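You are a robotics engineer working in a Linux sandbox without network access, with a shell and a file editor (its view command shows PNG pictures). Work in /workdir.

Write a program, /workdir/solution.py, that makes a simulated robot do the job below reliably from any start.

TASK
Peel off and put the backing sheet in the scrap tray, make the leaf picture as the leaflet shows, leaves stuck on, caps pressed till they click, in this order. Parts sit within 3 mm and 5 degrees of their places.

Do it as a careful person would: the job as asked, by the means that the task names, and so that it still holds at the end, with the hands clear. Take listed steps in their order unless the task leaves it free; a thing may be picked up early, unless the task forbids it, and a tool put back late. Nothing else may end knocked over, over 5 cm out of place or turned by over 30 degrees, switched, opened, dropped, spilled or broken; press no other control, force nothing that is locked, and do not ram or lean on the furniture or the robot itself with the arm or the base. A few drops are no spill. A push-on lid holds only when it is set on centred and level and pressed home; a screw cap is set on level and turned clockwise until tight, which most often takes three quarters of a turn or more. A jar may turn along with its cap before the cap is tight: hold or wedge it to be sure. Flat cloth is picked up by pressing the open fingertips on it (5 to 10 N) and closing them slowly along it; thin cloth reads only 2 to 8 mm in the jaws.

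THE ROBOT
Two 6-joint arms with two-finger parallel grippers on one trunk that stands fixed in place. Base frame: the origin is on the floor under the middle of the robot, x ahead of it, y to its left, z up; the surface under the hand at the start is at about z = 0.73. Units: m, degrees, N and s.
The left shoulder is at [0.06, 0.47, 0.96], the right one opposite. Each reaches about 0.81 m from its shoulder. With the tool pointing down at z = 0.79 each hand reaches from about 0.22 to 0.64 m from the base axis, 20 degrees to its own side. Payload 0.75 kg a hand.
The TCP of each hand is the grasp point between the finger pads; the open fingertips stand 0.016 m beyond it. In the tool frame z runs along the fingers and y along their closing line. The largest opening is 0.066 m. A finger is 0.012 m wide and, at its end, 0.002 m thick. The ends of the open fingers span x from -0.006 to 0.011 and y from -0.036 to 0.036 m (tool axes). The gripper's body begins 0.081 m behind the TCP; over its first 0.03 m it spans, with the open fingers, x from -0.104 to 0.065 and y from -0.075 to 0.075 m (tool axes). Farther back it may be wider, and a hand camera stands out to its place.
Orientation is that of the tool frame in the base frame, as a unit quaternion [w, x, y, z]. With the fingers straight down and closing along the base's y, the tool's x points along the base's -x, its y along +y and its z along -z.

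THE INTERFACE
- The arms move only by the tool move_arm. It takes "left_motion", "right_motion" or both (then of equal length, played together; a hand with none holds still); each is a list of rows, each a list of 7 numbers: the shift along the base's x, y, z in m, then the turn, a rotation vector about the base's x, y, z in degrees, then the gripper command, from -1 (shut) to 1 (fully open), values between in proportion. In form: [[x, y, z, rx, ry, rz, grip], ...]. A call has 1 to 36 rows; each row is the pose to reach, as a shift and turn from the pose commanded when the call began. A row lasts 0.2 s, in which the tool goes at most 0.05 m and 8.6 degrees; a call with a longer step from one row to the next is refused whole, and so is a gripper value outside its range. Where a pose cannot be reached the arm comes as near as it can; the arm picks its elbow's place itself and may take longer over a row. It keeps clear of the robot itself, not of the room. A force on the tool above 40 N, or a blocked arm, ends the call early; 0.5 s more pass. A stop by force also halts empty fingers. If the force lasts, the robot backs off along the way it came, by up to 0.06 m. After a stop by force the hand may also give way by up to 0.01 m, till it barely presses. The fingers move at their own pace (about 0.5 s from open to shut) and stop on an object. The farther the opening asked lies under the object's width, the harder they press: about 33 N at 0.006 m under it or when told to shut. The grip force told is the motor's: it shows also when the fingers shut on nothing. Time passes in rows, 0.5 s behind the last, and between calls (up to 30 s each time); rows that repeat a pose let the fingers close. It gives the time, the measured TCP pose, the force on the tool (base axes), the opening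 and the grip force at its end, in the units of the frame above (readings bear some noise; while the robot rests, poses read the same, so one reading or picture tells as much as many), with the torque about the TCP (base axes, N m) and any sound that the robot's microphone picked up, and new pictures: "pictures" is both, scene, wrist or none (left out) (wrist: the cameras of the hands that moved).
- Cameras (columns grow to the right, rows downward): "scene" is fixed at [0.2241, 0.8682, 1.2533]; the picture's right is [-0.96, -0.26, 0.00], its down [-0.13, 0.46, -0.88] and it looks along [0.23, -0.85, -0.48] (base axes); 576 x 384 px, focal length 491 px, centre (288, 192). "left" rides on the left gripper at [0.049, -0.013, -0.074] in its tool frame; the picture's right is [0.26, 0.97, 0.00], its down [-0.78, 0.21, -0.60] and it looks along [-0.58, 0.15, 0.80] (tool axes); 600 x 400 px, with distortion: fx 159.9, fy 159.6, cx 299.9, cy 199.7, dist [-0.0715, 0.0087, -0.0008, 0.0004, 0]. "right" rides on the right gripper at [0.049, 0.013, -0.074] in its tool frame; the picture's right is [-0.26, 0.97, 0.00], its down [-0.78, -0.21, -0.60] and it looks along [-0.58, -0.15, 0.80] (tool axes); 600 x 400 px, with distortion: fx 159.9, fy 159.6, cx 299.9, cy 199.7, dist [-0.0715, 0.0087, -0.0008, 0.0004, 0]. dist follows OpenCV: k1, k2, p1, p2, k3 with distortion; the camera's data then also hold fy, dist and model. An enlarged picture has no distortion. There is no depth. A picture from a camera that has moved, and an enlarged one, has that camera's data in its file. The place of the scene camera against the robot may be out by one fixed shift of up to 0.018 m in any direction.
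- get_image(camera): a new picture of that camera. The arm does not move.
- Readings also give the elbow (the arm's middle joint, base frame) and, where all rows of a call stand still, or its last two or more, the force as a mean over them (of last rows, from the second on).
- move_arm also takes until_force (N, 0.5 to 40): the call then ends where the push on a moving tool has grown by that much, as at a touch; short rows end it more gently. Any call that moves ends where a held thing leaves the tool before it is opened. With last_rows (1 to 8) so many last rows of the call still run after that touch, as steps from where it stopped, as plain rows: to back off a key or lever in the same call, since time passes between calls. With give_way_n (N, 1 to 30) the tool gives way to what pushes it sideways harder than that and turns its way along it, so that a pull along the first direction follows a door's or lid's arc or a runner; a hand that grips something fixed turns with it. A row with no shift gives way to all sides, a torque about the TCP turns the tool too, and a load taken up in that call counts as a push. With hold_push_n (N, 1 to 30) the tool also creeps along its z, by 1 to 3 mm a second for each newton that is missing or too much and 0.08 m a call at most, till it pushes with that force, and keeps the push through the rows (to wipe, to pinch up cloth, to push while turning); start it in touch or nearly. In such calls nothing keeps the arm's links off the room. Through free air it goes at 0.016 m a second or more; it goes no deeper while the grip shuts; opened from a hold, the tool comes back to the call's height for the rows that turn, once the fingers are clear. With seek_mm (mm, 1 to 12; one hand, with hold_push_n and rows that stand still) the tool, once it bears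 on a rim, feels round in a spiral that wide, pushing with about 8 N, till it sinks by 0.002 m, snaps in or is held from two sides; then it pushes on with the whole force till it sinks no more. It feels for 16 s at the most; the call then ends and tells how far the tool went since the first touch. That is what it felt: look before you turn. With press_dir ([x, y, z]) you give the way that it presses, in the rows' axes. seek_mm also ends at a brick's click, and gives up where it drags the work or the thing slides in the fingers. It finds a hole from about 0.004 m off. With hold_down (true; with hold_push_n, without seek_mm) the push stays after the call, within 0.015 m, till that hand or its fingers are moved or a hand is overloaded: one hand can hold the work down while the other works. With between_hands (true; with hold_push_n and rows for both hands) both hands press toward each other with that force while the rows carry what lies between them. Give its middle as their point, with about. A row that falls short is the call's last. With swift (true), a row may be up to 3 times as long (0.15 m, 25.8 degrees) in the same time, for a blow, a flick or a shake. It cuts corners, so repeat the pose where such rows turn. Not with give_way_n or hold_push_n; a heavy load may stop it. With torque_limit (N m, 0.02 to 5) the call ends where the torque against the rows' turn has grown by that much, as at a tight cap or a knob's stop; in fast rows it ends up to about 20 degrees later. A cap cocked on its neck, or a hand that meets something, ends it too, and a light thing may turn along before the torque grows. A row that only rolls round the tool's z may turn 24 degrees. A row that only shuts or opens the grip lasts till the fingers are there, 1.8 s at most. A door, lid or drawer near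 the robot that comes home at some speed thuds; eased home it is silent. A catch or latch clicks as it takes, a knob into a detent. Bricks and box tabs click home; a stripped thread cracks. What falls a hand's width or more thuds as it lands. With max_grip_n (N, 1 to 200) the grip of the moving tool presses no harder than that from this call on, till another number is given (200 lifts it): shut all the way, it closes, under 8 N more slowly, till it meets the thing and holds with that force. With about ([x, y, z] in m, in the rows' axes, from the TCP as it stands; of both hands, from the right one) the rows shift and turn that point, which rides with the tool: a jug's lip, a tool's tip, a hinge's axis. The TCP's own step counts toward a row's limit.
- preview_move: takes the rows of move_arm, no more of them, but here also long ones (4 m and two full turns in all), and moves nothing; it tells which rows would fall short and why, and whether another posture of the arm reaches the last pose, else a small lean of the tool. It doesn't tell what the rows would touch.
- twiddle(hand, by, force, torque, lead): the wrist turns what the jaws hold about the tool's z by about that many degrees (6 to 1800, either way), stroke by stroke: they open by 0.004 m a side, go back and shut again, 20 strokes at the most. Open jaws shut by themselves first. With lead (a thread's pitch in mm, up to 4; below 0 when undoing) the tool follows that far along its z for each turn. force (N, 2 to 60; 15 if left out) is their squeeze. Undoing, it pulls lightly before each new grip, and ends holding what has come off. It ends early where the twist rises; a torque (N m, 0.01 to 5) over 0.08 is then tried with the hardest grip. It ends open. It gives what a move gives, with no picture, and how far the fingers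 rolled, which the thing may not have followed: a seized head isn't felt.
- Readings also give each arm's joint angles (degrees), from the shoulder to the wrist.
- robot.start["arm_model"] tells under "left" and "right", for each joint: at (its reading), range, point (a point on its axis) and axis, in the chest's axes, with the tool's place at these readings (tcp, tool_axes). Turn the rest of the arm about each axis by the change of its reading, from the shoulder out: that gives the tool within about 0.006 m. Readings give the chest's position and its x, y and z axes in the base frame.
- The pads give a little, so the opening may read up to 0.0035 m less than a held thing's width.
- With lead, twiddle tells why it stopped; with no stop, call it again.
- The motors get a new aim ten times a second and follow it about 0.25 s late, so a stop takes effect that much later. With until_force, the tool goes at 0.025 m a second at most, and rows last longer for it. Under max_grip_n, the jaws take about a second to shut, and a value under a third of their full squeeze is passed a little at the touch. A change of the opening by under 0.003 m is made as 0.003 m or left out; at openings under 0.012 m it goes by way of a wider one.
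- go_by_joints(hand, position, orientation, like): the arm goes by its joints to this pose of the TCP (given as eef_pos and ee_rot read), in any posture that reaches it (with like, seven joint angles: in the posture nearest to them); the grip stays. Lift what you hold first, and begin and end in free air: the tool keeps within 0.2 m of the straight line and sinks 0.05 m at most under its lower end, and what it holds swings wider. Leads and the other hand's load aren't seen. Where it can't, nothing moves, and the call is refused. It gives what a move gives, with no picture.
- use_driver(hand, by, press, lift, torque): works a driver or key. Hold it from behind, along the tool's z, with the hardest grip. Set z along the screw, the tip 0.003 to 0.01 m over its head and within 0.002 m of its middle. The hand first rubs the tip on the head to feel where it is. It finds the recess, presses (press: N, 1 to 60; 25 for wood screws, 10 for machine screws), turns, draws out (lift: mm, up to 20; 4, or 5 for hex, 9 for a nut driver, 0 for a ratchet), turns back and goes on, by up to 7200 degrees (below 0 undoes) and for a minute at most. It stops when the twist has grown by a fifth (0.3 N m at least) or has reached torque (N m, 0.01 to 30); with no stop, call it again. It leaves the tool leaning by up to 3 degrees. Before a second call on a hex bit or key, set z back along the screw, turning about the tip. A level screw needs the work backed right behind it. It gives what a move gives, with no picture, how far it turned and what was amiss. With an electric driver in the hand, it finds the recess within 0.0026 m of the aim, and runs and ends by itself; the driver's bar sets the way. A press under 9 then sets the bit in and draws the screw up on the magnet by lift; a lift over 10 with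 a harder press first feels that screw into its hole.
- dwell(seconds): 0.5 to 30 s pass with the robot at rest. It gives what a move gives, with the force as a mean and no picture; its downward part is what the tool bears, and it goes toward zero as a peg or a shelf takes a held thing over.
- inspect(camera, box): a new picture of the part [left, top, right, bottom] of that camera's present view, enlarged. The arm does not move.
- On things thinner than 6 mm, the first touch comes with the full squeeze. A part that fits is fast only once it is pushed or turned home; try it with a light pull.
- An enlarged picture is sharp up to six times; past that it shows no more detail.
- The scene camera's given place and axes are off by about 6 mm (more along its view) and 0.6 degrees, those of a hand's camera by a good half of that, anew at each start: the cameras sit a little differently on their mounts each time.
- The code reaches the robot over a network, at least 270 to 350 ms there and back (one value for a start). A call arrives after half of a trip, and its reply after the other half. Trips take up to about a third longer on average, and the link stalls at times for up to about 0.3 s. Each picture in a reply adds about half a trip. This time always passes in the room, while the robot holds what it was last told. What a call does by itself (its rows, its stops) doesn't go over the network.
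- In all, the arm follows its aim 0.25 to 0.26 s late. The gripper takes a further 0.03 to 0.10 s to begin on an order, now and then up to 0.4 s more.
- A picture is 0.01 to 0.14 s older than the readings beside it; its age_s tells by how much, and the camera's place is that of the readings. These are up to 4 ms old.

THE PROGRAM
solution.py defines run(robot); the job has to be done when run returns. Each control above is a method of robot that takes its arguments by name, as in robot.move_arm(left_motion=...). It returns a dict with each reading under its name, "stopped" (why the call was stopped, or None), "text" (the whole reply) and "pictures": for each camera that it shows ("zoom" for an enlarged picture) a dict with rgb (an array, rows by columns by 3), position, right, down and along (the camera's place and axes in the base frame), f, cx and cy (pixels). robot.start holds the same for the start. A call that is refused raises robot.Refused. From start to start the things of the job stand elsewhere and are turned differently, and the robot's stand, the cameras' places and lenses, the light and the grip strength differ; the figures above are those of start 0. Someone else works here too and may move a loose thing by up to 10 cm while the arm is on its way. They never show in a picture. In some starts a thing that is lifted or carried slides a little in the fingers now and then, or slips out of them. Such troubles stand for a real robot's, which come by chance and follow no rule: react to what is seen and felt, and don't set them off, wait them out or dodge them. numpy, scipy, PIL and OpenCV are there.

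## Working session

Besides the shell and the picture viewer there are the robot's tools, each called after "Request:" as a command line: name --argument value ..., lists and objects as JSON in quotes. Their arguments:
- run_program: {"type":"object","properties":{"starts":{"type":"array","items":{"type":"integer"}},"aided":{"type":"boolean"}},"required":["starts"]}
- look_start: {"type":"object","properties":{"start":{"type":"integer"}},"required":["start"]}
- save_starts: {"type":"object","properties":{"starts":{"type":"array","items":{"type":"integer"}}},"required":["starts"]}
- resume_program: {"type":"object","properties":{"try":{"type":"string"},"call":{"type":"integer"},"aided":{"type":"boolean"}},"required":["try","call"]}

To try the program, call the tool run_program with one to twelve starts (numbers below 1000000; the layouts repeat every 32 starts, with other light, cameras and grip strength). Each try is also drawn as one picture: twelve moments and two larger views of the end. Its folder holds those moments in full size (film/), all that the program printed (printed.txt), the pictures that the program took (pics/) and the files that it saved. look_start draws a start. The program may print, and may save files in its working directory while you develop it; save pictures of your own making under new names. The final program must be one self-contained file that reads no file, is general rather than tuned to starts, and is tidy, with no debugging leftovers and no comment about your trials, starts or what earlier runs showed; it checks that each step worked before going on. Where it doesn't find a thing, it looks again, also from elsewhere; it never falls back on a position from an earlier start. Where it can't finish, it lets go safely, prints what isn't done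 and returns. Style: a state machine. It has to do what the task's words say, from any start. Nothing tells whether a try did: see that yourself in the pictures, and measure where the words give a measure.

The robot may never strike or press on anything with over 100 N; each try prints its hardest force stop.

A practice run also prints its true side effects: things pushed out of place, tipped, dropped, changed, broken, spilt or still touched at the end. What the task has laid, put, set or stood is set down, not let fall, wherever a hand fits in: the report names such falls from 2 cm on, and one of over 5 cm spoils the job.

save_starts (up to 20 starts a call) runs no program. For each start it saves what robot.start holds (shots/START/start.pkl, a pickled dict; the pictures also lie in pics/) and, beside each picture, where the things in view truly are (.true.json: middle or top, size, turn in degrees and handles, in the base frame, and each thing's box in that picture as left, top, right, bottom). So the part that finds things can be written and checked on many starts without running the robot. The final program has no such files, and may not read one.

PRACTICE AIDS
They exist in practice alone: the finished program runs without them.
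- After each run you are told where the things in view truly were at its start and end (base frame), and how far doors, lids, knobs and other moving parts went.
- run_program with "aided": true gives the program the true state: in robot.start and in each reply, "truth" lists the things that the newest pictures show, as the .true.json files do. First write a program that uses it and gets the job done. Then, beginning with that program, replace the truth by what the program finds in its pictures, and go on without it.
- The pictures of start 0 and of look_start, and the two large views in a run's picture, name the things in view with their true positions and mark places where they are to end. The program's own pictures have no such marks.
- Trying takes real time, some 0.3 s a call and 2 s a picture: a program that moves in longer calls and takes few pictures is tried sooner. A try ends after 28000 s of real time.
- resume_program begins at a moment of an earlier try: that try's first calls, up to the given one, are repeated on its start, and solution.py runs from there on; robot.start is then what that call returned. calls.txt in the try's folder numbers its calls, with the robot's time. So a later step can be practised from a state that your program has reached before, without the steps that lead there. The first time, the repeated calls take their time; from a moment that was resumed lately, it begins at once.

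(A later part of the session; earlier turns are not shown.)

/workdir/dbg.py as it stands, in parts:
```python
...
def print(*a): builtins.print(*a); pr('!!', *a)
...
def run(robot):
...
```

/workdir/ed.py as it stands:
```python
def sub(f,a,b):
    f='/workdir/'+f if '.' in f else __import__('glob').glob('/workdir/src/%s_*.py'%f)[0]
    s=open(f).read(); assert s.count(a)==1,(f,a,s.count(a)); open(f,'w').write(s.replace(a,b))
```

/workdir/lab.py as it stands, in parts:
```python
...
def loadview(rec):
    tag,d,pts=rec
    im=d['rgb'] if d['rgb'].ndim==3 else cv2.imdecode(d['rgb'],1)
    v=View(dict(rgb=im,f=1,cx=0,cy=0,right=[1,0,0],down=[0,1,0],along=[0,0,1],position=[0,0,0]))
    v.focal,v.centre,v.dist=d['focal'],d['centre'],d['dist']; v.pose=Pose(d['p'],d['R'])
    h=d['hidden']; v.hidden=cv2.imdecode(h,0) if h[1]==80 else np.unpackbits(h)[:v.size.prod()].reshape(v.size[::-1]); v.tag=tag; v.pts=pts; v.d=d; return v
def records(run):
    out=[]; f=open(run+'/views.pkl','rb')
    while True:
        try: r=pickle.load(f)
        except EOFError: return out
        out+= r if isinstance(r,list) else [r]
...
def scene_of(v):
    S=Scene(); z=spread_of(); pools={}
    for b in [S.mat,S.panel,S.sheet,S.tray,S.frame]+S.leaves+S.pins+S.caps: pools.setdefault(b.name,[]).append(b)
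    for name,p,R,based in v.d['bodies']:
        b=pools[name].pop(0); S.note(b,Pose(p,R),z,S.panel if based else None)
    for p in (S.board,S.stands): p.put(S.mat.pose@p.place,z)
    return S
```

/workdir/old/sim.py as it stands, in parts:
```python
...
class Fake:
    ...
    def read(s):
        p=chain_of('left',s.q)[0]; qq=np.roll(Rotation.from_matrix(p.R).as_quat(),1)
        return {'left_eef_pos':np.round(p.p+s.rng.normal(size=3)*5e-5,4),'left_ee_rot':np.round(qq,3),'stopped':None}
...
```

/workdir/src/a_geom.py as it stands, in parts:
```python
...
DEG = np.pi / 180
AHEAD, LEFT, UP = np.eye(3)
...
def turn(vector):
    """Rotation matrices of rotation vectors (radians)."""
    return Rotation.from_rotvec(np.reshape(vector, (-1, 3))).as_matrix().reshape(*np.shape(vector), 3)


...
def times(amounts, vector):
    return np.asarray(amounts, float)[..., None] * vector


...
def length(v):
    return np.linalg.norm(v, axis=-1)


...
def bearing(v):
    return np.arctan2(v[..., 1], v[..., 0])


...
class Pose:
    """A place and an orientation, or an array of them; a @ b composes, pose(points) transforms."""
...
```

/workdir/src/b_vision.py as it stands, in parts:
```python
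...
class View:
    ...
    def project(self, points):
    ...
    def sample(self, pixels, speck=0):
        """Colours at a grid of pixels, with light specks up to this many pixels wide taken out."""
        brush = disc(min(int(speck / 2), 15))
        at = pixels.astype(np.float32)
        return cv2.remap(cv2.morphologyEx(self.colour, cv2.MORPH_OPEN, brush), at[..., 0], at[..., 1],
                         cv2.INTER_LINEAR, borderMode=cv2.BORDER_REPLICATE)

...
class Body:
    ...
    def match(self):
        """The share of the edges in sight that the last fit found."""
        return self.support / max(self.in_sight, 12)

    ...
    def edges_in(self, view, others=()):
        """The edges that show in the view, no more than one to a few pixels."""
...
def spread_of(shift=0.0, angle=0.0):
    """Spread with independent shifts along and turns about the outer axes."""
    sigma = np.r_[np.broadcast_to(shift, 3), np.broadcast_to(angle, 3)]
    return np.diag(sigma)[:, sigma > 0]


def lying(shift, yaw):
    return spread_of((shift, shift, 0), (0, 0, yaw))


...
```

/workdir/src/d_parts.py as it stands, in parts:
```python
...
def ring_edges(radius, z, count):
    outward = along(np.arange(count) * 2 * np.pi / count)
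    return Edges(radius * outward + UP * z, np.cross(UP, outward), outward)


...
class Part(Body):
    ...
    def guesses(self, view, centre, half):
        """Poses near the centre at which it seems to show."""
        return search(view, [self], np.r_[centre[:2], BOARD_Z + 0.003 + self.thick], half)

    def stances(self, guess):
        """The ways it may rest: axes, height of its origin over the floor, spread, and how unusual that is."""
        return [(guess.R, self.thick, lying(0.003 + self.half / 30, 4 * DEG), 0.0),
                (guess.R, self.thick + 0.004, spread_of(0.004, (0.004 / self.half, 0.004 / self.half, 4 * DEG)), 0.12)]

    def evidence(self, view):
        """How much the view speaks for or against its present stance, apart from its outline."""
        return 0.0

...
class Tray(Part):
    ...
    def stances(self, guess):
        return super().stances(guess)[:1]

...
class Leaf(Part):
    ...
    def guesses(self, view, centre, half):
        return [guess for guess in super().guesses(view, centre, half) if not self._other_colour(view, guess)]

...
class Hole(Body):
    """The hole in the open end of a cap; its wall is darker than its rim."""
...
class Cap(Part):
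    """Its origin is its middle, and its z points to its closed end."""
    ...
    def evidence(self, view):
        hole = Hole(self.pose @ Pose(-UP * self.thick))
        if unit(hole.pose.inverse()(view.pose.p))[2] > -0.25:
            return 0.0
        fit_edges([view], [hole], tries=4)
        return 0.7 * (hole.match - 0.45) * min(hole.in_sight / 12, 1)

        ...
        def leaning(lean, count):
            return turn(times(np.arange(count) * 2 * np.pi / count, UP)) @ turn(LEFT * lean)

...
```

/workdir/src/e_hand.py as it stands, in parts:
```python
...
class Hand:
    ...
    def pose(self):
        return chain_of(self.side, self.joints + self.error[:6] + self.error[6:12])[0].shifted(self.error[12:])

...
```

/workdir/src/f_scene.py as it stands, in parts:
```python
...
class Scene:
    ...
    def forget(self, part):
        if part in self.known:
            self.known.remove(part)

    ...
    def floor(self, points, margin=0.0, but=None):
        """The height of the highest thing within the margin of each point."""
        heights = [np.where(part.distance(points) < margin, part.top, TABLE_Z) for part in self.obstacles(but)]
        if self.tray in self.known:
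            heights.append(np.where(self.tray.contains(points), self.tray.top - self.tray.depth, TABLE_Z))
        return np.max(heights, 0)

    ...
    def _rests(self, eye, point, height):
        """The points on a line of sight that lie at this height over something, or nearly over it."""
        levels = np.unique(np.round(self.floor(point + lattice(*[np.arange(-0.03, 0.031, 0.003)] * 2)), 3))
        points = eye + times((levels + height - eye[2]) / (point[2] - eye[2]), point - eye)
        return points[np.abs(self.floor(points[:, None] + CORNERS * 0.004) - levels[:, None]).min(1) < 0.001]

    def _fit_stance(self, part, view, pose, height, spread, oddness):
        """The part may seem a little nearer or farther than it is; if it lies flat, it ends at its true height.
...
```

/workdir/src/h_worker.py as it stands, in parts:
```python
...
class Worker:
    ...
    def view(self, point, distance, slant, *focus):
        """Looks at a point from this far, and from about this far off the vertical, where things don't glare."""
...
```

View /tmp/m.png

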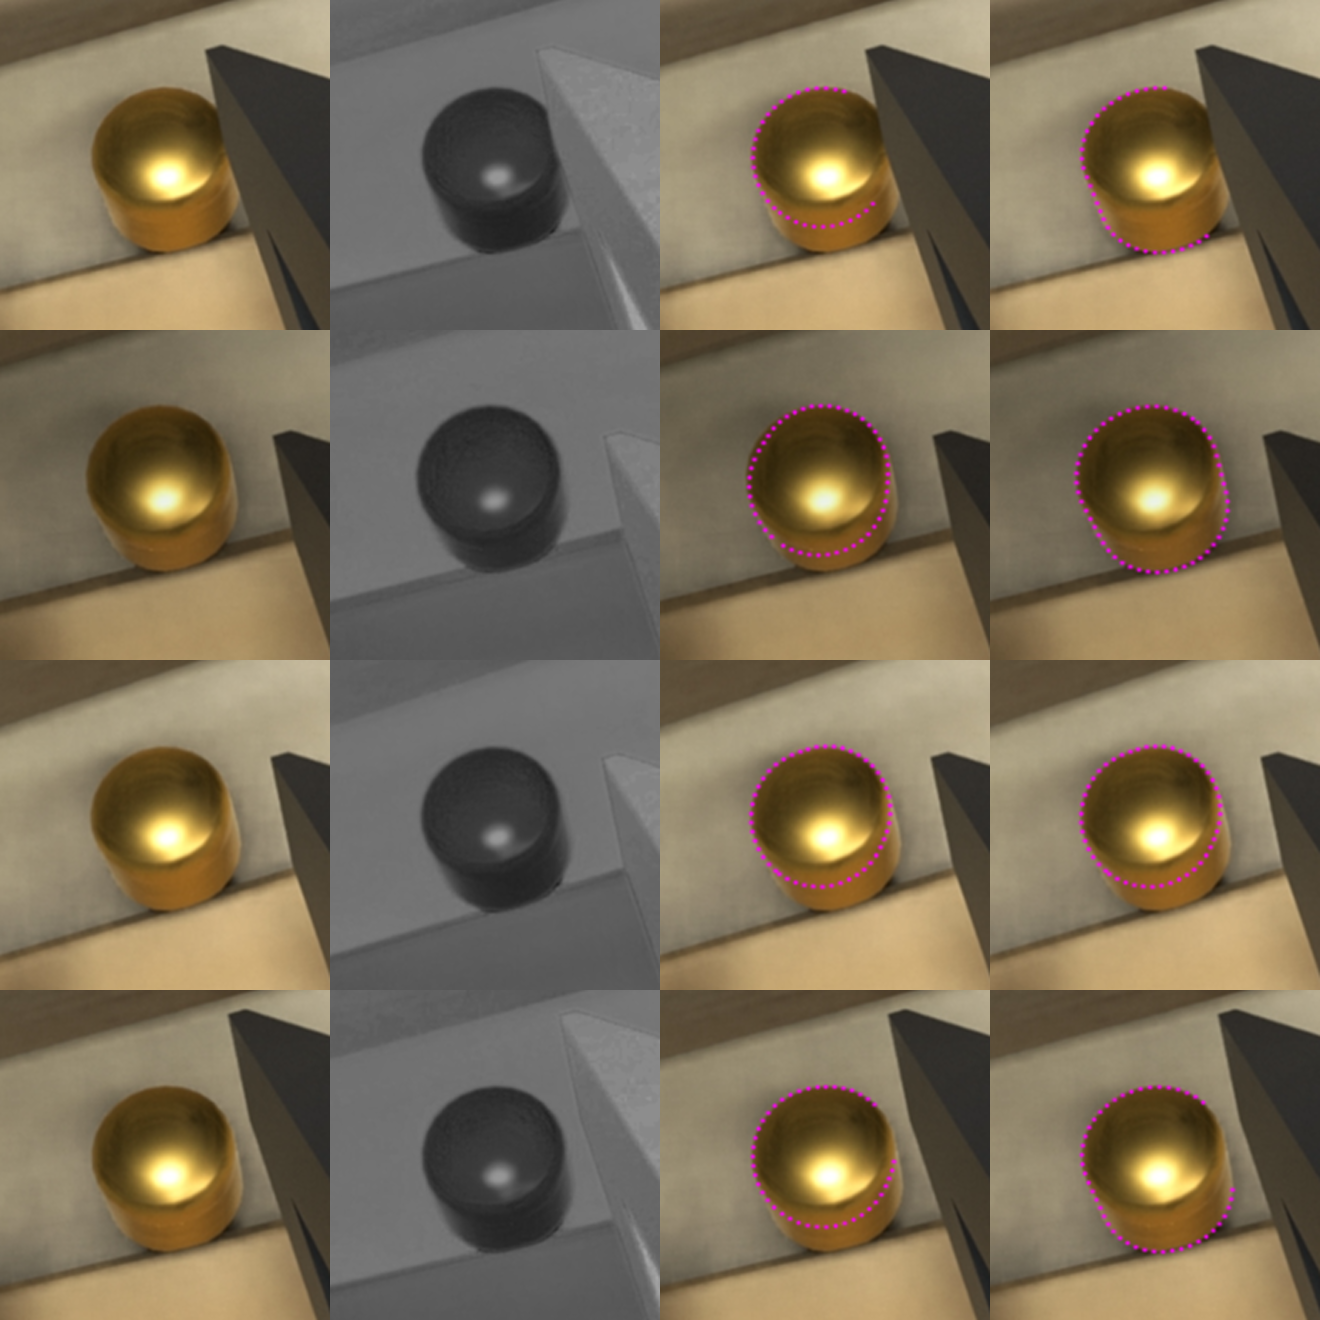

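```bash
cd /workdir; sed -n '/^class Part/,/^class Hole/p' src/d_parts.py
```

```text
class Part(Body):
    """A flat thing. Its origin is the middle of its top; wall is how much of its sides shows.

    It is taken at one of its holds, tool poses in its own frame, with the fingers open by gap; slack is
    how far it may shift in them, and play how far on its base."""

    name, thick, wall, symmetry, least_match = "", 0.0, 0.0, np.pi / 2, 0.42
    holds, hold_costs, gap, slack, play = None, None, OPENING, spread_of(0.001, 2 * DEG), spread_of()

    def clearance(self, xy):
        """Distance of points, in its own frame, from its outline; below zero inside."""
        return np.abs(xy).max(-1) - self.half

    def distance(self, points):
        """How far the points lie beside it."""
        return self.clearance(((points - self.pose.p) @ self.pose.R)[..., :2])

    @property
    def top(self):
        return self.pose.p[2]

    def silhouette(self, eye):
        edges = self.outline
        facing = ((eye - edges.points) * edges.outward).sum(1) > 0
        points = edges.points - times(self.wall * facing, UP)
        clear = [self.clearance(crossing(points + 0.0007 * edges.outward, eye, -depth)) > 0
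                 for depth in (0, self.wall / 2, self.wall)]
        return Edges(points, edges.tangents, edges.outward)[np.all(clear, 0)]

    def covers(self, points, eye):
        points, eye = self.pose.inverse()(points), self.pose.inverse()(eye)
        return np.any([(points[:, 2] < z + 0.001) & (self.clearance(crossing(points, eye, z)) < 0.003)
                       for z in (0, -self.thick / 2, -self.thick)], 0) & (self.thick > 0)

    def surroundings(self, margin=0.005):
        """The corners of a level square round it."""
        return self.pose.p + CORNERS * (self.half + margin)

    def close_ups(self, eye):
        """The sets of points to be enlarged while it is held over its place."""
        return [self.surroundings(0.006)]

    def alike(self, pose):
        """The poses that look the same as this one."""
        return pose[..., None] @ Pose.flat(0 * UP, np.arange(0, 2 * np.pi - 1e-6, self.symmetry))

    def nearest_to(self, pose):
        """Its pose, turned to the look-alike that is nearest to the given one."""
        spin = (self.pose.inverse() @ pose).yaw
        return self.pose @ Pose.flat(0 * UP, spin - wrap(spin, self.symmetry))

    def guesses(self, view, centre, half):
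        """Poses near the centre at which it seems to show."""
        return search(view, [self], np.r_[centre[:2], BOARD_Z + 0.003 + self.thick], half)

    def stances(self, guess):
        """The ways it may rest: axes, height of its origin over the floor, spread, and how unusual that is."""
        return [(guess.R, self.thick, lying(0.003 + self.half / 30, 4 * DEG), 0.0),
                (guess.R, self.thick + 0.004, spread_of(0.004, (0.004 / self.half, 0.004 / self.half, 4 * DEG)), 0.12)]

    def evidence(self, view):
        """How much the view speaks for or against its present stance, apart from its outline."""
        return 0.0

    def gripped(self, hold):
        """Its pose in the tool frame, once the fingers have shut on it."""
        return hold


class Board(Part):
    """The work board; it lies at a fixed place round its mat."""

    place = Pose((-0.06, 0, BOARD_Z - MAT_Z))

    def clearance(self, xy):
        return (np.abs(xy) - [0.175, 0.36]).max(-1)


class Stands(Part):
    """The board's row of four low stands for the leaves."""

    place = Pose((-0.17, 0, 0.747 - MAT_Z))

    def clearance(self, xy):
        return np.hypot(xy[..., 0], np.abs(np.abs(xy[..., 1]) - 0.09) - 0.045) - 0.011


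class Mat(Part):
    name, half = "mat", 0.105
    contrast = np.array([[0.9, 0.1, 0.0, 0.0]])

    def __init__(self):
        super().__init__(outline=square_edges(self.half, 0.003))


class Panel(Part):
    name, half, thick = "panel", 0.092, 0.006
    contrast = np.array([[0.4, 0.0, -1.0, 0.0]])

    def __init__(self):
        super().__init__(outline=square_edges(self.half, 0.003))


class Sheet(Part):
    """The backing sheet; one corner stands up as a tab.

    Fingers with the first of the leans lie flat on the tab; with more, they prise the sheet off as they shut."""

    name, half, thick = "backing sheet", 0.077, 0.0003
    contrast = np.array([[-0.4, 0.0, -0.1, 0.0], [-0.9, 0.0, -0.1, 0.0], [0.0, 0.0, -1.0, 0.0]])
    tab, leans, gap = np.array([-0.056, -0.056, 0.011]), np.arange(-10, 41, 2.5) * DEG, 0.026

    def __init__(self):
        super().__init__(outline=square_edges(self.half, 0.008))
        axes = turn(times(self.leans, along(-np.pi / 4))) @ tool_axes(-np.pi / 4)
        self.holds, self.hold_costs = Pose(self.tab, axes) @ Pose(-FINGER_TIP), self.leans - self.leans[0]

    def silhouette(self, eye):
        return self.outline[:0] if self.base else self.outline

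    def distance(self, points):
        return length((points - self.pose(self.tab))[..., :2]) - 0.025

    @property
    def top(self):
        return self.pose.p[2] + 0.03

    def gripped(self, hold):
        return self.holds[0].inverse()

    def bluer_beside(self, view):
        """Whether what shows past its near edge is bluer than itself, as the tray is and the panel isn't."""
        strips = self.pose(lattice([-self.half - 0.008, -self.half + 0.017], np.arange(-0.03, 0.031, 0.005)))
        beside, own = np.median(view.sample(view.project(strips))[..., 3], axis=1)
        return beside > 1.2 * own


class Tray(Part):
    name, half, thick, depth, taper = "scrap tray", 0.1, 0.02, 0.016, 0.2
    contrast = np.array([[1.0, -0.8, 0.0, 0.0]])

    def __init__(self):
        super().__init__(outline=square_edges(self.half, 0.016))

    def silhouette(self, eye):
        edges = self.outline
        facing = ((eye - edges.points) * edges.outward).sum(1) > eye[2] * self.taper
        return Edges(edges.points - times(facing * self.thick, UP + self.taper * edges.outward),
                     edges.tangents, edges.outward)

    def stances(self, guess):
        return super().stances(guess)[:1]

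    def distance(self, points):
        return np.abs(super().distance(points) + 0.003) - 0.003

    def contains(self, points):
        return super().distance(points) < 0

    def covers(self, points, eye):
        at_rim = crossing(self.pose.inverse()(points), self.pose.inverse()(eye), 0)
        return super().covers(points, eye) & ~(self.contains(points) & (self.clearance(at_rim) < -0.007))


class Frame(Part):
    name, half, thick, wall = "frame", 0.092, 0.008, 0.008
    place, gap, play, least_match = Pose(UP * thick), 0.022, lying(0.001, 0.4 * DEG), 0.56
    slack = spread_of((0.001, 0.0003, 0.001), (0.5 * DEG, 1 * DEG, 0.5 * DEG))

    def __init__(self):
        windows = [square_edges(WINDOW_HALF, 0.006, corner * WINDOW_AT, -1) for corner in CORNERS]
        super().__init__(outline=Edges.joined([square_edges(self.half, 0.003), *windows]))
        offsets, tilts = np.array([0.018, 0.024, 0.032, 0.045, 0.06])[:, None], TILTS[3:]
        self.holds = pads_at(times(offsets, -AHEAD) - UP * 0.003, 0, tilts, 0.0035).listed()
        self.hold_costs = (6 * (offsets - offsets[0]) + tilt_cost(tilts)).ravel()

    def silhouette(self, eye):
        edges = super().silhouette(eye)
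        return edges[np.abs(edges.points).max(1) < PIN_AT] if self.base else edges

    def clearance(self, xy):
        return np.maximum(super().clearance(xy), WINDOW_HALF - np.abs(np.abs(xy) - WINDOW_AT).max(-1))

    def close_ups(self, eye):
        holes = sorted(self.pose(CORNERS * PIN_AT), key=lambda hole: length(hole - eye))
        box = np.vstack([CORNERS * 0.014, CORNERS * 0.014 - UP * 0.027])
        return [*super().close_ups(eye), holes[0] + box, holes[1] + box]

    def gripped(self, hold):
        square = turn(np.cross(hold.R[:, 1], LEFT)) @ hold.R
        return Pose(square @ hold.R.T @ hold.p * [1, 0, 1], square)


class Leaf(Part):
    half, thick, wall, symmetry, speck, cell = 0.03, 0.006, 0.003, 2 * np.pi, 0.004, 0.0002
    contrast = np.array([[0.4, 0.4, 0.2, 0.0], [0.0, 0.0, 0.0, -0.7]])

    def __init__(self, colour, hue, polygon, window, yaw):
        super().__init__(outline=polygon_edges(polygon, 0.0018))
        self.name, self.hue, self.polygon = f"{colour} leaf", hue, polygon
        self.place = Pose.flat((*np.multiply(window, WINDOW_AT), self.thick), yaw)
        inside = cv2.fillPoly(np.zeros((400, 400), np.uint8), [np.round(polygon / self.cell + 200).astype(np.int32)], 1)
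        self.distances = self.cell * (cv2.distanceTransform(1 - inside, cv2.DIST_L2, 5)
                                      - cv2.distanceTransform(inside, cv2.DIST_L2, 5))
        points, headings, costs = self._firm_lines()
        tilts = TILTS[2:]
        self.holds = pads_at(points[:, None, None], headings[:, None, None] + [[0], [np.pi]], tilts, 0.0029).listed()
        self.hold_costs = (costs[:, None, None] - costs.min() + tilt_cost([tilts, tilts])).ravel()

    def _firm_lines(self):
        """Closing lines between two opposite tips that stay firm when the fingers come a little off."""
        edges = polygon_edges(self.polygon, 0.0002)
        headings, offsets, band = np.arange(0, 180, 2) * DEG, np.arange(-18, 18.1, 0.5) * MM, 0.0047
        slopes, middles = np.zeros((2, len(headings), len(offsets)))
        for row, axes in enumerate(turn(times(headings, UP))):
            points, outward = edges.points @ axes, edges.outward @ axes
            on_pad = np.abs(points[:, 0] - offsets[:, None]) < band
            touches = [np.where(on_pad, side * points[:, 1], -1).argmax(1) for side in (1, -1)]
            line = unit(points[touches[0]] - points[touches[1]])
            for touch, side in zip(touches, (1, -1)):
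                at_rim = np.abs(points[touch, 0] - offsets) > band - 0.0003
                normal = np.where(at_rim[:, None], outward[touch], side * LEFT)
                slopes[row] = np.maximum(slopes[row], np.arccos(np.clip(side * (normal * line).sum(1), -1, 1)))
            middles[row] = (points[touches[0], 1] + points[touches[1], 1]) / 2
        costs = 0.3 * maximum_filter(slopes, (3, 9)) + 0.7 * uniform_filter(slopes, (5, 11)) + 8 * np.abs(offsets)
        rows, columns = np.transpose(peaks(-costs, (7, 15), -0.42, 12))
        points = np.c_[offsets[columns], middles[rows, columns], np.full(len(rows), -0.0015)]
        return Pose.flat(0 * UP, headings[rows])(points), headings[rows], costs[rows, columns]

    def guesses(self, view, centre, half):
        return [guess for guess in super().guesses(view, centre, half) if not self._other_colour(view, guess)]

    def _other_colour(self, view, guess):
        _, colours, seen = view.from_above(guess.p, 0.014, 0.001)
        tint = (colours[..., :3] * seen[..., None]).sum((0, 1)) @ along(np.arange(3) * 120 * DEG)
        hues = np.array([row[1] for row in DESIGN])
        clear = length(tint) > 0.07 * (colours[..., :3] * seen[..., None]).sum()
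        return clear and abs(wrap(bearing(tint) - self.hue)) > np.abs(wrap(bearing(tint) - hues)).min() + 12 * DEG

    def clearance(self, xy):
        cells = np.round(xy / self.cell + 200)
        inner = np.clip(cells, 0, 399).astype(int)
        return self.distances[inner[..., 1], inner[..., 0]] + self.cell * length(cells - inner)


class Hole(Body):
```

```bash
cd /workdir; cat src/i_job.py
```

```text
# ---------------------------------------------------------------- the job

PATIENCE = 11


class State(Enum):
    SURVEY = auto()
    PEEL = auto()
    LEAVES = auto()
    FRAME = auto()
    CAPS = auto()
    CENTRE = auto()
    CHECK = auto()
    END = auto()


class Job:
    """The state machine. Each state does one piece of work, checks it, and names the next state."""

    def __init__(self, robot):
        self.worker = Worker(robot)
        self.scene, self.planner = self.worker.scene, self.worker.planner
        self.state, self.tries = State.SURVEY, Counter()
        self.peeled, self.capped, self.faults = False, {}, []

    def run(self):
        steps = {State.SURVEY: self.survey, State.PEEL: self.peel, State.LEAVES: self.lay_leaf,
                 State.FRAME: self.lay_frame, State.CAPS: self.press_cap, State.CENTRE: self.centre_panel,
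                 State.CHECK: self.check}
        while self.state is not State.END:
            try:
                self.state = steps[self.state]()
            except Setback as setback:
                print(f"Setback: {setback}")
                self.state = self.recover()
        self.safely(self.worker.park)
        print(f"Not done: {', '.join(self.left_to_do())}." if self.left_to_do() else "The leaf picture is finished.")

    def recover(self):
        """Backs off and tries again; now and then, after a new look at everything."""
        stage = (self.state, len(self.left_to_do()))
        self.tries[stage] += 1
        self.safely(self.worker.back_off)
        if self.tries[stage] > PATIENCE:
            tidy_up = self.scene.frame.base and self.state not in (State.CENTRE, State.CHECK)
            return State.CENTRE if tidy_up else State.END
        return State.SURVEY if self.tries[stage] % 4 == 0 else self.state

    @staticmethod
    def safely(action):
        for _ in range(3):
            try:
                return action()
            except Setback as setback:
                print(f"Setback: {setback}")

    def left_to_do(self):
        scene = self.scene
        parts = [scene.sheet] * (not self.peeled) + scene.loose([*scene.leaves, scene.frame, *scene.caps])
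        return [part.name for part in parts] + self.faults

    def survey(self):
        worker, scene = self.worker, self.scene
        large, leaves, caps = map(scene.loose, ([scene.tray, scene.frame], scene.leaves, scene.caps))
        for part in large + leaves + caps:
            scene.forget(part)
        for hand in worker.hands:
            hand.located = False
        worker.use(worker.right)
        for part in large:
            scene.find(worker.right, part, worker.right.wide, scene.mat.pose.p, 0.36)
        worker.sweep(large + leaves + caps, worker.regions(NEAR_REGIONS))
        for part in large + leaves:
            worker.require(part)
        return State.PEEL

    def peel(self):
        worker, scene, planner = self.worker, self.scene, self.planner
        sheet, tray = scene.sheet, scene.tray
        if self.peeled:
            return State.LEAVES
        worker.require(tray)
        worker.require(sheet)
        prising = partial(self._tab_costs, least=min(15 + 5 * self.tries[sheet], 30) * DEG)
        if sheet.base:
            worker.slide(planner.best_slide([lambda panels: prising(panels).min(-1), *self._layings()]))
        costs = prising(sheet.pose)
        worker.pick(sheet, Way(worker.right, sheet.holds[costs.argmin()], sheet.pose, None, costs.min()))
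        self.tries[sheet] += 1
        hand = worker.hand
        scene.panel.loosen(lying(0.003, 2 * DEG))
        hand.move(hand.pose.raised(0.03))
        floor = Pose.flat(tray.pose.p - UP * tray.depth, wrap(tray.pose.yaw, tray.symmetry))
        tool = floor @ sheet.holds[self._tab_costs(floor).argmin()]
        hand.move(tool.raised(0.036))
        if not sheet.bluer_beside(scene.look(hand)[0]) or tray.match < 0.2:
            scene.forget(tray)
            raise Setback("the tray doesn't show under the backing sheet")
        hand.move(tool.raised(0.008))
        hand.settle(tool.raised(0.005), across=0.002, height=0.002, angle=2 * DEG)
        for gap in (0.004, 0.008, 0.012):
            hand.open_to(gap)
        worker.let_go()
        sheet.pose = floor
        wide = worker.view(floor.p, 0.24, 15 * DEG)[0]
        if not (scene.find(worker.hand, tray, wide, floor.p, 0.15) and scene.find(worker.hand, sheet, wide, floor.p, 0.15)
                and tray.contains(sheet.pose(CORNERS * sheet.half)).all()):
            raise Setback("the backing sheet isn't in the tray")
        sheet.pose = sheet.nearest_to(floor)
        self.peeled = True
        return State.LEAVES

    def _tab_costs(self, poses, least=0.0):
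        """The costs of the holds that lean at least this far off the tab. The tray stands by the right hand."""
        sheet = self.scene.sheet
        strain = self.worker.right.strain(poses[..., None] @ sheet.holds)
        return Planner.cost(sheet, strain, 0) + IMPOSSIBLE * (sheet.leans - sheet.leans[0] < least - 1e-6)

    def lay_leaf(self):
        worker, scene, planner = self.worker, self.scene, self.planner
        leaves = scene.loose(scene.leaves)
        if not leaves:
            return State.FRAME
        leaf = leaves[0]
        worker.require(leaf)
        worker.slide(planner.best_slide(self._layings()))
        worker.set_down(worker.fetch(leaf, scene.panel, leaf.place))
        self.tries[leaf] += 1
        self._check_leaf(leaf)
        self._stick(leaf)
        self._check_leaf(leaf)
        leaf.put(leaf.pose, leaf.spread, scene.panel)
        return State.LEAVES

    def _layings(self):
        scene = self.scene
        return [partial(self.planner.laying, part) for part in scene.loose([*scene.leaves, scene.frame])
                if part in scene.known]

    def misplacement(self, part):
        """How far the part is from its place on the panel, as a share of the 3 mm and 5 degrees allowed."""
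        place = self.scene.panel.pose @ part.place
        miss = part.nearest_to(place) - place
        return max(length(miss[:2]) / 0.003, length(miss[3:]) / (5 * DEG))

    def _check_leaf(self, leaf):
        scene = self.scene
        scene.note(leaf, leaf.pose.levelled(scene.panel.top + leaf.thick), lying(0.0015, 3 * DEG))
        self.worker.look_at_panel(leaf.surroundings())
        if leaf.match < 0.3:
            scene.forget(leaf)
            raise Setback(f"the {leaf.name} doesn't show at its place")
        if self.misplacement(leaf) > min(0.4 + 0.12 * self.tries[leaf], 0.9):
            raise Setback(f"the {leaf.name} lies off its place")

    def _stick(self, leaf):
        """Presses the leaf onto the glue with the shut fingertips."""
        hand = self.worker.hand
        hand.open_to(0)
        top = pads_at(leaf.pose.p, heading_of(hand.pose), tilt_of(hand.pose), 0.0001)
        hand.move(top.raised(0.005))
        hand.settle(top.raised(0.003), across=0.002, height=0.0015, angle=3 * DEG)
        hand.press(top.raised(-0.0005), FINGER_TIP, 12)
        hand.link.call("dwell", seconds=1.5)
        hand.relax()
        hand.move(top.raised(0.025))
        hand.open_to(OPENING)

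    def lay_frame(self):
        worker, scene, frame = self.worker, self.scene, self.scene.frame
        if frame.base:
            return State.CAPS
        worker.require(frame)
        worker.slide(self.planner.best_slide(self._layings()))
        target = worker.fetch(frame, scene.panel, frame.place)
        hand = worker.hand
        worker.look_at_held(target)
        hand.move(worker.over(target, Pin.height + 0.005))
        worker.thread(target, Pin.height)
        worker.let_go()
        hand.open_to(OPENING)
        scene.note(frame, target.pose, spread_of(0.001, 1 * DEG), scene.panel)
        scene.look(hand, frame.surroundings())
        miss = frame.pose - target.pose
        if frame.match < 0.35 or np.abs(miss[:3]).max() > 0.0025 or length(miss[3:]) > 2 * DEG:
            scene.forget(frame)
            frame.put(frame.pose, spread_of())
            raise Setback("the frame doesn't sit on the panel")
        frame.put(frame.pose.levelled(target.pose.p[2]), lying(0.0004, 0.3 * DEG), scene.panel)
        return State.CAPS

    def press_cap(self):
        worker, scene, planner = self.worker, self.scene, self.planner
        if not scene.loose(scene.caps):
            return State.CENTRE
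        if not any(cap in scene.known for cap in scene.loose(scene.caps)):
            worker.require(scene.loose(scene.caps)[0])
        caps = [cap for cap in scene.loose(scene.caps) if cap in scene.known]
        for cap in caps:
            if cap.pose.lean > 15 * DEG:
                self.tries[cap] += 1
                if self.tries[cap] > PATIENCE:
                    raise Setback("a cap won't stand upright")
                worker.shift(cap, planner.righting(cap))
                return State.CAPS
        cap, pin, slide = planner.next_cap(caps, [pin for pin in scene.pins if pin not in self.capped])
        worker.slide(slide)
        target = worker.fetch(cap, pin, pin.seat)
        hand, depth = worker.hand, Pin.height - Frame.thick
        hand.move(worker.over(target, depth + 0.005).shifted(0.012 * along(heading_of(hand.pose))))
        worker.look_at_panel(pin.surroundings(0.012))
        hand.move(worker.over(target, depth + 0.005))
        clicks = worker.link.clicks
        seated = worker.thread(target, depth)
        for force in (18, 26, 33):
            if worker.link.clicks == clicks and hand.miss(seated, hand.hold.p)[2] < 0.0027:
                hand.press(seated, hand.hold.p, force)
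        if worker.link.clicks == clicks:
            raise Setback("the cap doesn't click")
        scene.panel.loosen(lying(0.002, 1 * DEG))
        worker.let_go()
        scene.note(cap, target.pose, lying(0.0003, 0), scene.panel)
        self.capped[pin] = cap
        worker.look_at_panel(cap.surroundings(0.012))
        return State.CAPS

    def centre_panel(self):
        """Slides the finished picture back to the middle of the mat."""
        worker, scene = self.worker, self.scene
        middle = scene.mat.pose.raised(scene.panel.thick)
        worker.view(scene.mat.pose.p, 0.24, 20 * DEG, scene.mat.surroundings())
        self.tries[scene.panel] += 1
        miss = scene.panel.pose(CORNERS * PIN_AT) - middle(CORNERS * PIN_AT)
        if length(miss).max() < 0.001 + 0.0003 * self.tries[scene.panel] or self.tries[scene.panel] > 4:
            return State.CHECK
        worker.slide(self.planner.best_slide([partial(self.planner.drag, scene.frame, goal=middle)]))
        worker.drag(scene.frame, middle, exactly=True)
        return State.CENTRE

    def check(self):
        """Measures the finished picture; what lies under the pressed caps can only be reported."""
        self.worker.look_at_panel(self.scene.panel.surroundings())
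        self.faults = [f"{part.name} at its place" for part in (*self.scene.leaves, self.scene.frame)
                       if self.misplacement(part) > 1]
        return State.END


def run(robot):
    Job(robot).run()
```

```bash
cd /workdir; cp -r src old/src_ctx9; python - <<'E'
from ed import sub
sub('d','''    def gripped(self, hold):
        """Its pose in the tool frame, once the fingers have shut on it."""
        return hold
''','''    def props(self):
        """The raised points that something has to bear in its present stance."""
        return np.zeros((0, 3))

    def gripped(self, hold):
        """Its pose in the tool frame, once the fingers have shut on it."""
        return hold
''')
sub('d','''    def evidence(self, view):
        hole = Hole(self.pose @ Pose(-UP * self.thick))
''','''    def evidence(self, view):
        return self._hole_seen(view) - 0.7 * self._brass_outside(view)

    def _brass_outside(self, view):
        """The share of its outline that has brass on the outer side."""
        edges = self.edges_in(view)
        if not len(edges):
            return 0.0
        inner, outer = view.sample(view.project(edges.points + times([[-0.0015], [0.0012]], edges.outward)))[..., 3]
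        return np.mean(outer < 0.6 * np.median(inner) + 0.4 * np.median(outer))

    def _hole_seen(self, view):
        hole = Hole(self.pose @ Pose(-UP * self.thick))
''')
sub('d','''        return ([(np.eye(3), self.thick, lying(0.002, 0), 0.0), (turn(LEFT * np.pi), self.thick, lying(0.002, 0), 0.03)]
                + [(axes, self.half, lying(0.002, 18 * DEG), 0.08) for axes in leaning(np.pi / 2, 8)]
                + [(axes, 0.009, spread_of(0.002, (0.15, 0.15, 0)), 0.13) for axes in leaning(35 * DEG, 6)])
''','''        return ([(np.eye(3), self.thick, lying(0.003, 0), 0.0), (turn(LEFT * np.pi), self.thick, lying(0.003, 0), 0.03)]
                + [(axes, self.half, lying(0.002, 18 * DEG), 0.08) for axes in leaning(np.pi / 2, 8)]
                + [(axes, 0.009, spread_of(0.002, (0.15, 0.15, 0)), 0.1) for axes in leaning(35 * DEG, 6)])

    def props(self):
        rim = self.pose(ring_edges(self.half, -self.thick, 24).points)
        return rim[np.argsort(-rim[:, 2])[:1]] if 10 * DEG < self.pose.lean < 60 * DEG else super().props()
''')
sub('f','''        It scores less where it would reach into something higher, or overhang an edge."""''','''        It scores less where it would reach into something higher, overhang an edge, or lean on nothing."""''')
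sub('f','''        return score - np.mean(0.4 * (rise > 0.002) + 0.1 * (rise < -0.002))''','''        unborne = sum(self.floor(prop, 0.004) < pose.p[2] - height + 0.003 for prop in part.props())
        return score - np.mean(0.4 * (rise > 0.002) + 0.1 * (rise < -0.002)) - 0.25 * unborne''')
sub('f','''            trials = [partial(self._fit_stance, part, close, Pose(point, axes), height, spread, oddness)
                      for axes, height, spread, oddness in part.stances(guess)
                      for point in self._rests(eye, guess.p, height)]
''','''            seeds = [guess] + [hint for hint in hints if 0.002 < length(hint.p - guess.p) < 0.012]
            trials = [partial(self._fit_stance, part, close, Pose(point, axes), height, spread, oddness)
                      for seed in seeds for axes, height, spread, oddness in part.stances(seed)
                      for point in self._rests(eye, seed.p, height)]
''')
E
cat > c8.py <<'E'
import sys,re
from lab import *
import multiprocessing as mp
def work(run):
    R=records(run); out=[]
    L=open(run+'/out.txt').read().split('\n')
    idx=[]
    for z,a,b in zip(L,L[1:],L[2:]):
        m=re.match(r'\s+look (\d+)',a)
        if m and 'find cap' in b and 'REACH_FOR' in z: idx.append(int(m.group(1)))
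    for i in idx[:12]:
        v=loadview(R[i]); S=scene_of(v); nxt=scene_of(loadview(R[min(i+1,len(R)-1)]))
        near=lambda S: min([c for c in S.caps if c.base is None and c in S.known],key=lambda c: length(v.project(c.pose.p)-v.size/2),default=None)
        c0,c1=near(S),near(nxt)
        if c0 is None or c1 is None: continue
        p=c0.pose; S.forget(c0); cap=Cap(); res=[]
        G=[g for g in cap.guesses(v,p.p,.02)][:1]
        for g in G+([p] if 'nohint' not in sys.argv or not G else []):
          for axes,h,sp,odd in cap.stances(g):
            for pt in S._rests(v.pose.p,g.p,h):
                s=S._fit_stance(cap,v,Pose(pt,axes),h,sp,odd); res.append((s,cap.match,cap._brass_outside(v),cap.pose.R[:,2],cap.pose.lean/DEG,cap.pose.p))
        res.sort(key=lambda r:-r[0]); b=res[0]; o=[r for r in res if r[3]@b[3]<.9][0]; q=c1.pose
        flag='' if b[3]@q.R[:,2]>.9 and length(b[5]-q.p)<.003 else 'CHANGED'
        out.append((b[0],b[0]-o[0],flag,'%s %3d was l%3.0f -> l%3.0f b%4.0f s%.2f m%.2f o%.2f | l%3.0f s%.2f m%.2f o%.2f %s'%(run[5:],i,q.lean/DEG,b[4],bearing(b[3])/DEG,*b[:3],o[4],*o[:3],flag)))
    return out
with mp.Pool(2) as P: A=sum(P.map(work,sum([sorted(glob.glob('runs/'+r+'*')) for r in sys.argv[1:] if r!='nohint'],[])),[])
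for s,m,f,t in A:
    if f or m<.12 or s<.5: print(t)
print(len(A),np.percentile([a[0] for a in A],[5,25,50]),np.percentile([a[1] for a in A],[5,25,50]))
E
export OMP_NUM_THREADS=1 OPENBLAS_NUM_THREADS=1; time python c8.py 044 045
```

```text
044_start80 144 was l  0 -> l  0 b   0 s-0.34 m0.00 o0.49 | l 90 s-0.36 m0.00 o0.40 CHANGED
045_start100 146 was l  0 -> l 90 b  -3 s-0.13 m0.15 o0.29 | l  0 s-0.14 m0.15 o0.44 CHANGED
045_start100 228 was l180 -> l180 b   0 s-0.26 m0.40 o1.00 | l  0 s-0.33 m0.37 o1.00 
045_start106 152 was l 90 -> l  0 b   0 s0.69 m0.69 o0.00 | l 90 s0.42 m0.50 o0.00 CHANGED
045_start106 154 was l180 -> l  0 b   0 s0.74 m0.74 o0.00 | l180 s0.40 m0.69 o0.00 CHANGED
045_start106 172 was l 90 -> l  0 b   0 s0.68 m0.68 o0.00 | l 90 s0.38 m0.46 o0.00 CHANGED
045_start106 174 was l180 -> l  0 b   0 s0.76 m0.76 o0.00 | l180 s0.41 m0.72 o0.00 CHANGED
045_start106 192 was l 90 -> l  0 b   0 s0.66 m0.66 o0.00 | l 90 s0.38 m0.46 o0.00 CHANGED
045_start106 194 was l180 -> l  0 b   0 s0.74 m0.74 o0.00 | l180 s0.40 m0.72 o0.00 CHANGED
045_start108 102 was l 31 -> l 34 b 177 s0.65 m0.79 o0.00 | l 34 s0.36 m0.74 o0.00 CHANGED
045_start108 106 was l  0 -> l 34 b 175 s0.65 m0.75 o0.00 | l  0 s0.44 m0.63 o0.27 CHANGED
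045_start94 100 was l  0 -> l  0 b   0 s-0.36 m0.00 o0.52 | l 90 s-0.39 m0.01 o0.46 CHANGED
125 [0.62 0.72 0.79] [0.16 0.29 0.32]
real	1m45.428s
user	3m17.682s
sys	0m0.682s
```

```bash
cd /workdir; export OMP_NUM_THREADS=1 OPENBLAS_NUM_THREADS=1; for s in 96 100 125; do echo == $s; grep -v -E "nofind|nudge" runs/045_start$s/out.txt | cut -c1-170 | grep -B7 -A3 -E "Setback: the (left|right)" | head -50; done; python c8.py 040 041 042 043 nohint
```

```text
== 96
      look 161 l [ 0.   0.1 -0.1  0.  -0.1 -0.1] mat0.92/56 scr0.87/35 cap0.68/84 
      look 163 l [ 0.2 -0.4 -0.2 -0.2 -0.1 -0.2] mat0.55/48 scr0.89/36 cap0.66/84 
    picked gap 0.0142 [-0.2 -0.  -0.2 -0.   0.  -0.1]
      look 165 l [ 0.8 -1.2  1.8  0.1 -0.2 -0.1] mat0.94/40 pin0.17/21 scr0.52/33 gre0.76/59 cap0.91/12 H[-0.1  0.  -0.1 -0.   0.1  0. ]
      look 167 l [ 0.4  0.3  0.2 -0.   0.   0.1] mat0.96/40 pin0.05/6 scr0.61/31 red0.56/27 gre0.75/84 cap0.70/24 H[ 0.1  0.1 -0.4 -0.  -2.3  0. ]
      SLOW settle
        start [-0.3 -0.3 -0.1  1.1  1.9  0. ] joints [-31.9  49.3  69.3   0.2  36.5   1.8]
!! Setback: the left hand doesn't get where it should
  BACK_OFF c600 t844.4 
PRESS_CAP c608 t858.6 
      look 169 l [-1.3 -0.2 -0.   0.   0.1  0.4] mat0.92/118 scr0.85/90 bac0.81/82 red0.30/27 gre0.40/36 ora0.18/41 pur0.36/90 fra0.67/124 
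--
      look 185 l [ 0.1  0.2  0.1 -0.1 -0.   0.2] mat0.96/42 scr0.55/40 red0.64/45 gre0.51/69 ora0.66/192 pur0.60/183 fra0.82/147 cap0.68/49 
      look 187 l [ 0.  -0.4 -0.2 -0.1 -0.   0.2] scr0.68/26 ora0.61/185 pur0.51/180 fra0.73/97 cap0.61/30 
      look 189 l [-0.1 -0.1 -0.3 -0.   0.   0. ] ora0.49/179 pur0.45/183 fra0.81/82 cap0.54/32 
      before fingers 0 believed [-49.2 158.2   0.    0.    0.   -0.7] hand [496.6 222.4 765.6] 
      after fingers [ 0.1  0.3 -0.   0.   0.  -0. ] 0.0112 
      SLOW settle
        start [-2.4 -5.5  0.5 -0.2  0.3 -0.7] joints [-44.6  57.2  57.3  22.   48.9 -53.7]
!! Setback: the left hand doesn't get where it should
  BACK_OFF c697 t980.2 
CENTRE_PANEL c699 t983.5 
      look 191 l [-0.7  0.2 -1.8  0.   0.2 -0.1] mat0.95/220 scr0.81/120 bac0.92/96 red0.60/119 gre0.69/143 ora0.68/175 pur0.58/168 fra0.90/175 cap0.53/26 
== 100
      look 68 l [ 0.4 -0.2  0.2 -0.4  0.1 -0.1] mat0.84/70 pan0.95/99 ora0.72/190 pur0.78/84 cap0.80/26 scr0.73/72 bac0.68/31 gre0.55/68 
    find orange leaf 0.70/103 [-169. -135.   13.] y8 l0 0.4s
      look 70 l [-0.4 -0.6  0.4 -0.2  0.1  0.1] mat0.86/51 pan0.93/48 pur0.72/57 scr0.72/79 bac0.70/32 gre0.55/57 ora0.68/192 
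      look 72 l [-0.1 -0.   0.4 -0.   0.1  0. ] mat0.72/33 pan0.96/38 pur0.72/46 scr0.78/70 bac0.72/30 gre0.33/42 ora0.72/190 
    picked gap 0.0545 [ 0.9  0.6  0.1 -0.3  0.4 -0.2]
      look 74 l [-0.1  0.3 -0.1  0.  -0.1  0.2] mat0.94/39 pan0.78/131 fra0.82/194 pur0.62/38 red0.70/41 gre0.63/59 ora0.60/91 H[-0.2 -0.4 -0.4 -0.5 -0.2 -0.1]
   REPLY 264 385.9 ['stopped in row 1 (left hand): the held thing left the tool; the commanded pose is now the measured one']
!! Setback: the left arm was stopped: stopped in row 1 (left hand): the held thing left the tool; the commanded pose is now the measured one
  BACK_OFF c264 t385.9 
LAY_LEAF c266 t389.3 
      look 76 l [-1.   0.8 -0.4  0.1  0.3 -0.3] mat0.96/72 pan0.92/276 fra0.88/524 pur0.62/143 red0.64/120 gre0.73/99 
--
      look 275 l [-0.4  0.6  0.7  0.1 -0.   0.1] mat0.95/34 scr0.46/32 red0.58/33 ora0.65/185 pur0.69/192 fra0.82/147 cap0.73/55 
      look 277 l [-0.7  0.4  0.1  0.   0.1  0.2] red0.48/36 ora0.63/190 pur0.62/180 fra0.87/85 cap0.71/33 
      look 279 l [-0.7  0.7 -0.4  0.3  0.2  0.2] red0.31/36 ora0.51/175 pur0.55/166 fra0.83/87 cap0.75/26 
      before fingers 0 believed [-36.6 159.2   0.    0.    0.    0.5] hand [469.3 219.3 765.2] 
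      after fingers [ 0.2 -0.2  0.4 -0.  -0.   0.1] 0.0112 
      SLOW settle
        start [-5.6 -5.   0.9 -0.1 -0.  -0.5] joints [-44.9  52.5  65.1  13.1  51.2 -56.3]
!! Setback: the left hand doesn't get where it should
  BACK_OFF c970 t1371.4 
CENTRE_PANEL c972 t1374.7 
      look 281 l [ 1.1 -0.  -2.4 -0.3 -0.1  0.1] mat0.67/269 scr0.79/111 bac0.94/75 red0.53/125 gre0.58/146 ora0.33/185 pur0.64/176 fra0.69/159 cap0.83/29 
== 125
      look 166 l [-0.6  0.7  0.1  0.1  0.2  0.1] mat0.98/60 scr0.79/27 bac0.68/33 red0.54/91 gre0.34/47 pur0.23/41 fra0.84/64 cap0.59/49 
PRESS_CAP c586 t787.2 
  REACH_FOR c586 t787.2 cap right cost 0.54 tilt -30>-30 head 0>0 to [-162. -198.    5.] y0 l0
      look 168 r [-0.7  1.   0.4  0.   0.1 -0.5] cap0.69/69 scr0.49/28 
    find cap 0.81/48 [-244. -150.   -4.] y0 l0 0.6s
      look 170 r [-0.1  0.4  0.1  0.1  0.  -0.1] cap0.61/75 
   REPLY 609 822.5 ['stopped in row 1 (right hand): the force on the tool passed its limit at 40 N (the readings are from after the stop); the commanded pose is now the m
!! Setback: the right arm was stopped: stopped in row 1 (right hand): the force on the tool passed its limit at 40 N (the readings are from after the stop); the commanded
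  BACK_OFF c609 t822.5 
PRESS_CAP c610 t824.8 
  REACH_FOR c610 t824.8 cap right cost 0.52 tilt -30>-30 head 0>0 to [-162. -198.    5.] y0 l0
040_start25 151 was l  0 -> l  0 b   0 s-0.35 m0.00 o0.50 | l 90 s-0.36 m0.00 o0.40 CHANGED
040_start28 102 was l180 -> l180 b   0 s0.57 m0.51 o0.11 | l  0 s0.55 m0.65 o0.11 
040_start6 150 was l  0 -> l  0 b   0 s-0.39 m0.00 o0.56 | l 90 s-0.40 m0.00 o0.45 CHANGED
041_start28   1 was l180 -> l180 b   0 s0.65 m0.69 o0.13 | l  0 s0.58 m0.67 o0.10 
042_start34 183 was l  0 -> l  0 b   0 s0.18 m0.29 o0.06 | l 90 s0.03 m0.18 o0.00 
042_start34 281 was l  0 -> l  0 b   0 s0.14 m0.27 o0.09 | l 90 s-0.02 m0.13 o0.00 
042_start4 128 was l  0 -> l180 b   0 s-0.45 m0.24 o1.00 | l  0 s-0.46 m0.24 o1.00 CHANGED
042_start4 188 was l180 -> l 90 b  45 s-0.34 m0.07 o0.47 | l180 s-0.36 m0.33 o1.00 CHANGED
042_start54 110 was l  0 -> l  0 b   0 s-0.29 m0.00 o0.42 | l 90 s-0.33 m0.00 o0.36 CHANGED
042_start58 124 was l  0 -> l  0 b   0 s0.51 m0.67 o0.00 | l 29 s0.31 m0.77 o0.00 CHANGED
102 [0.14 0.68 0.78] [0.04 0.26 0.31]
```

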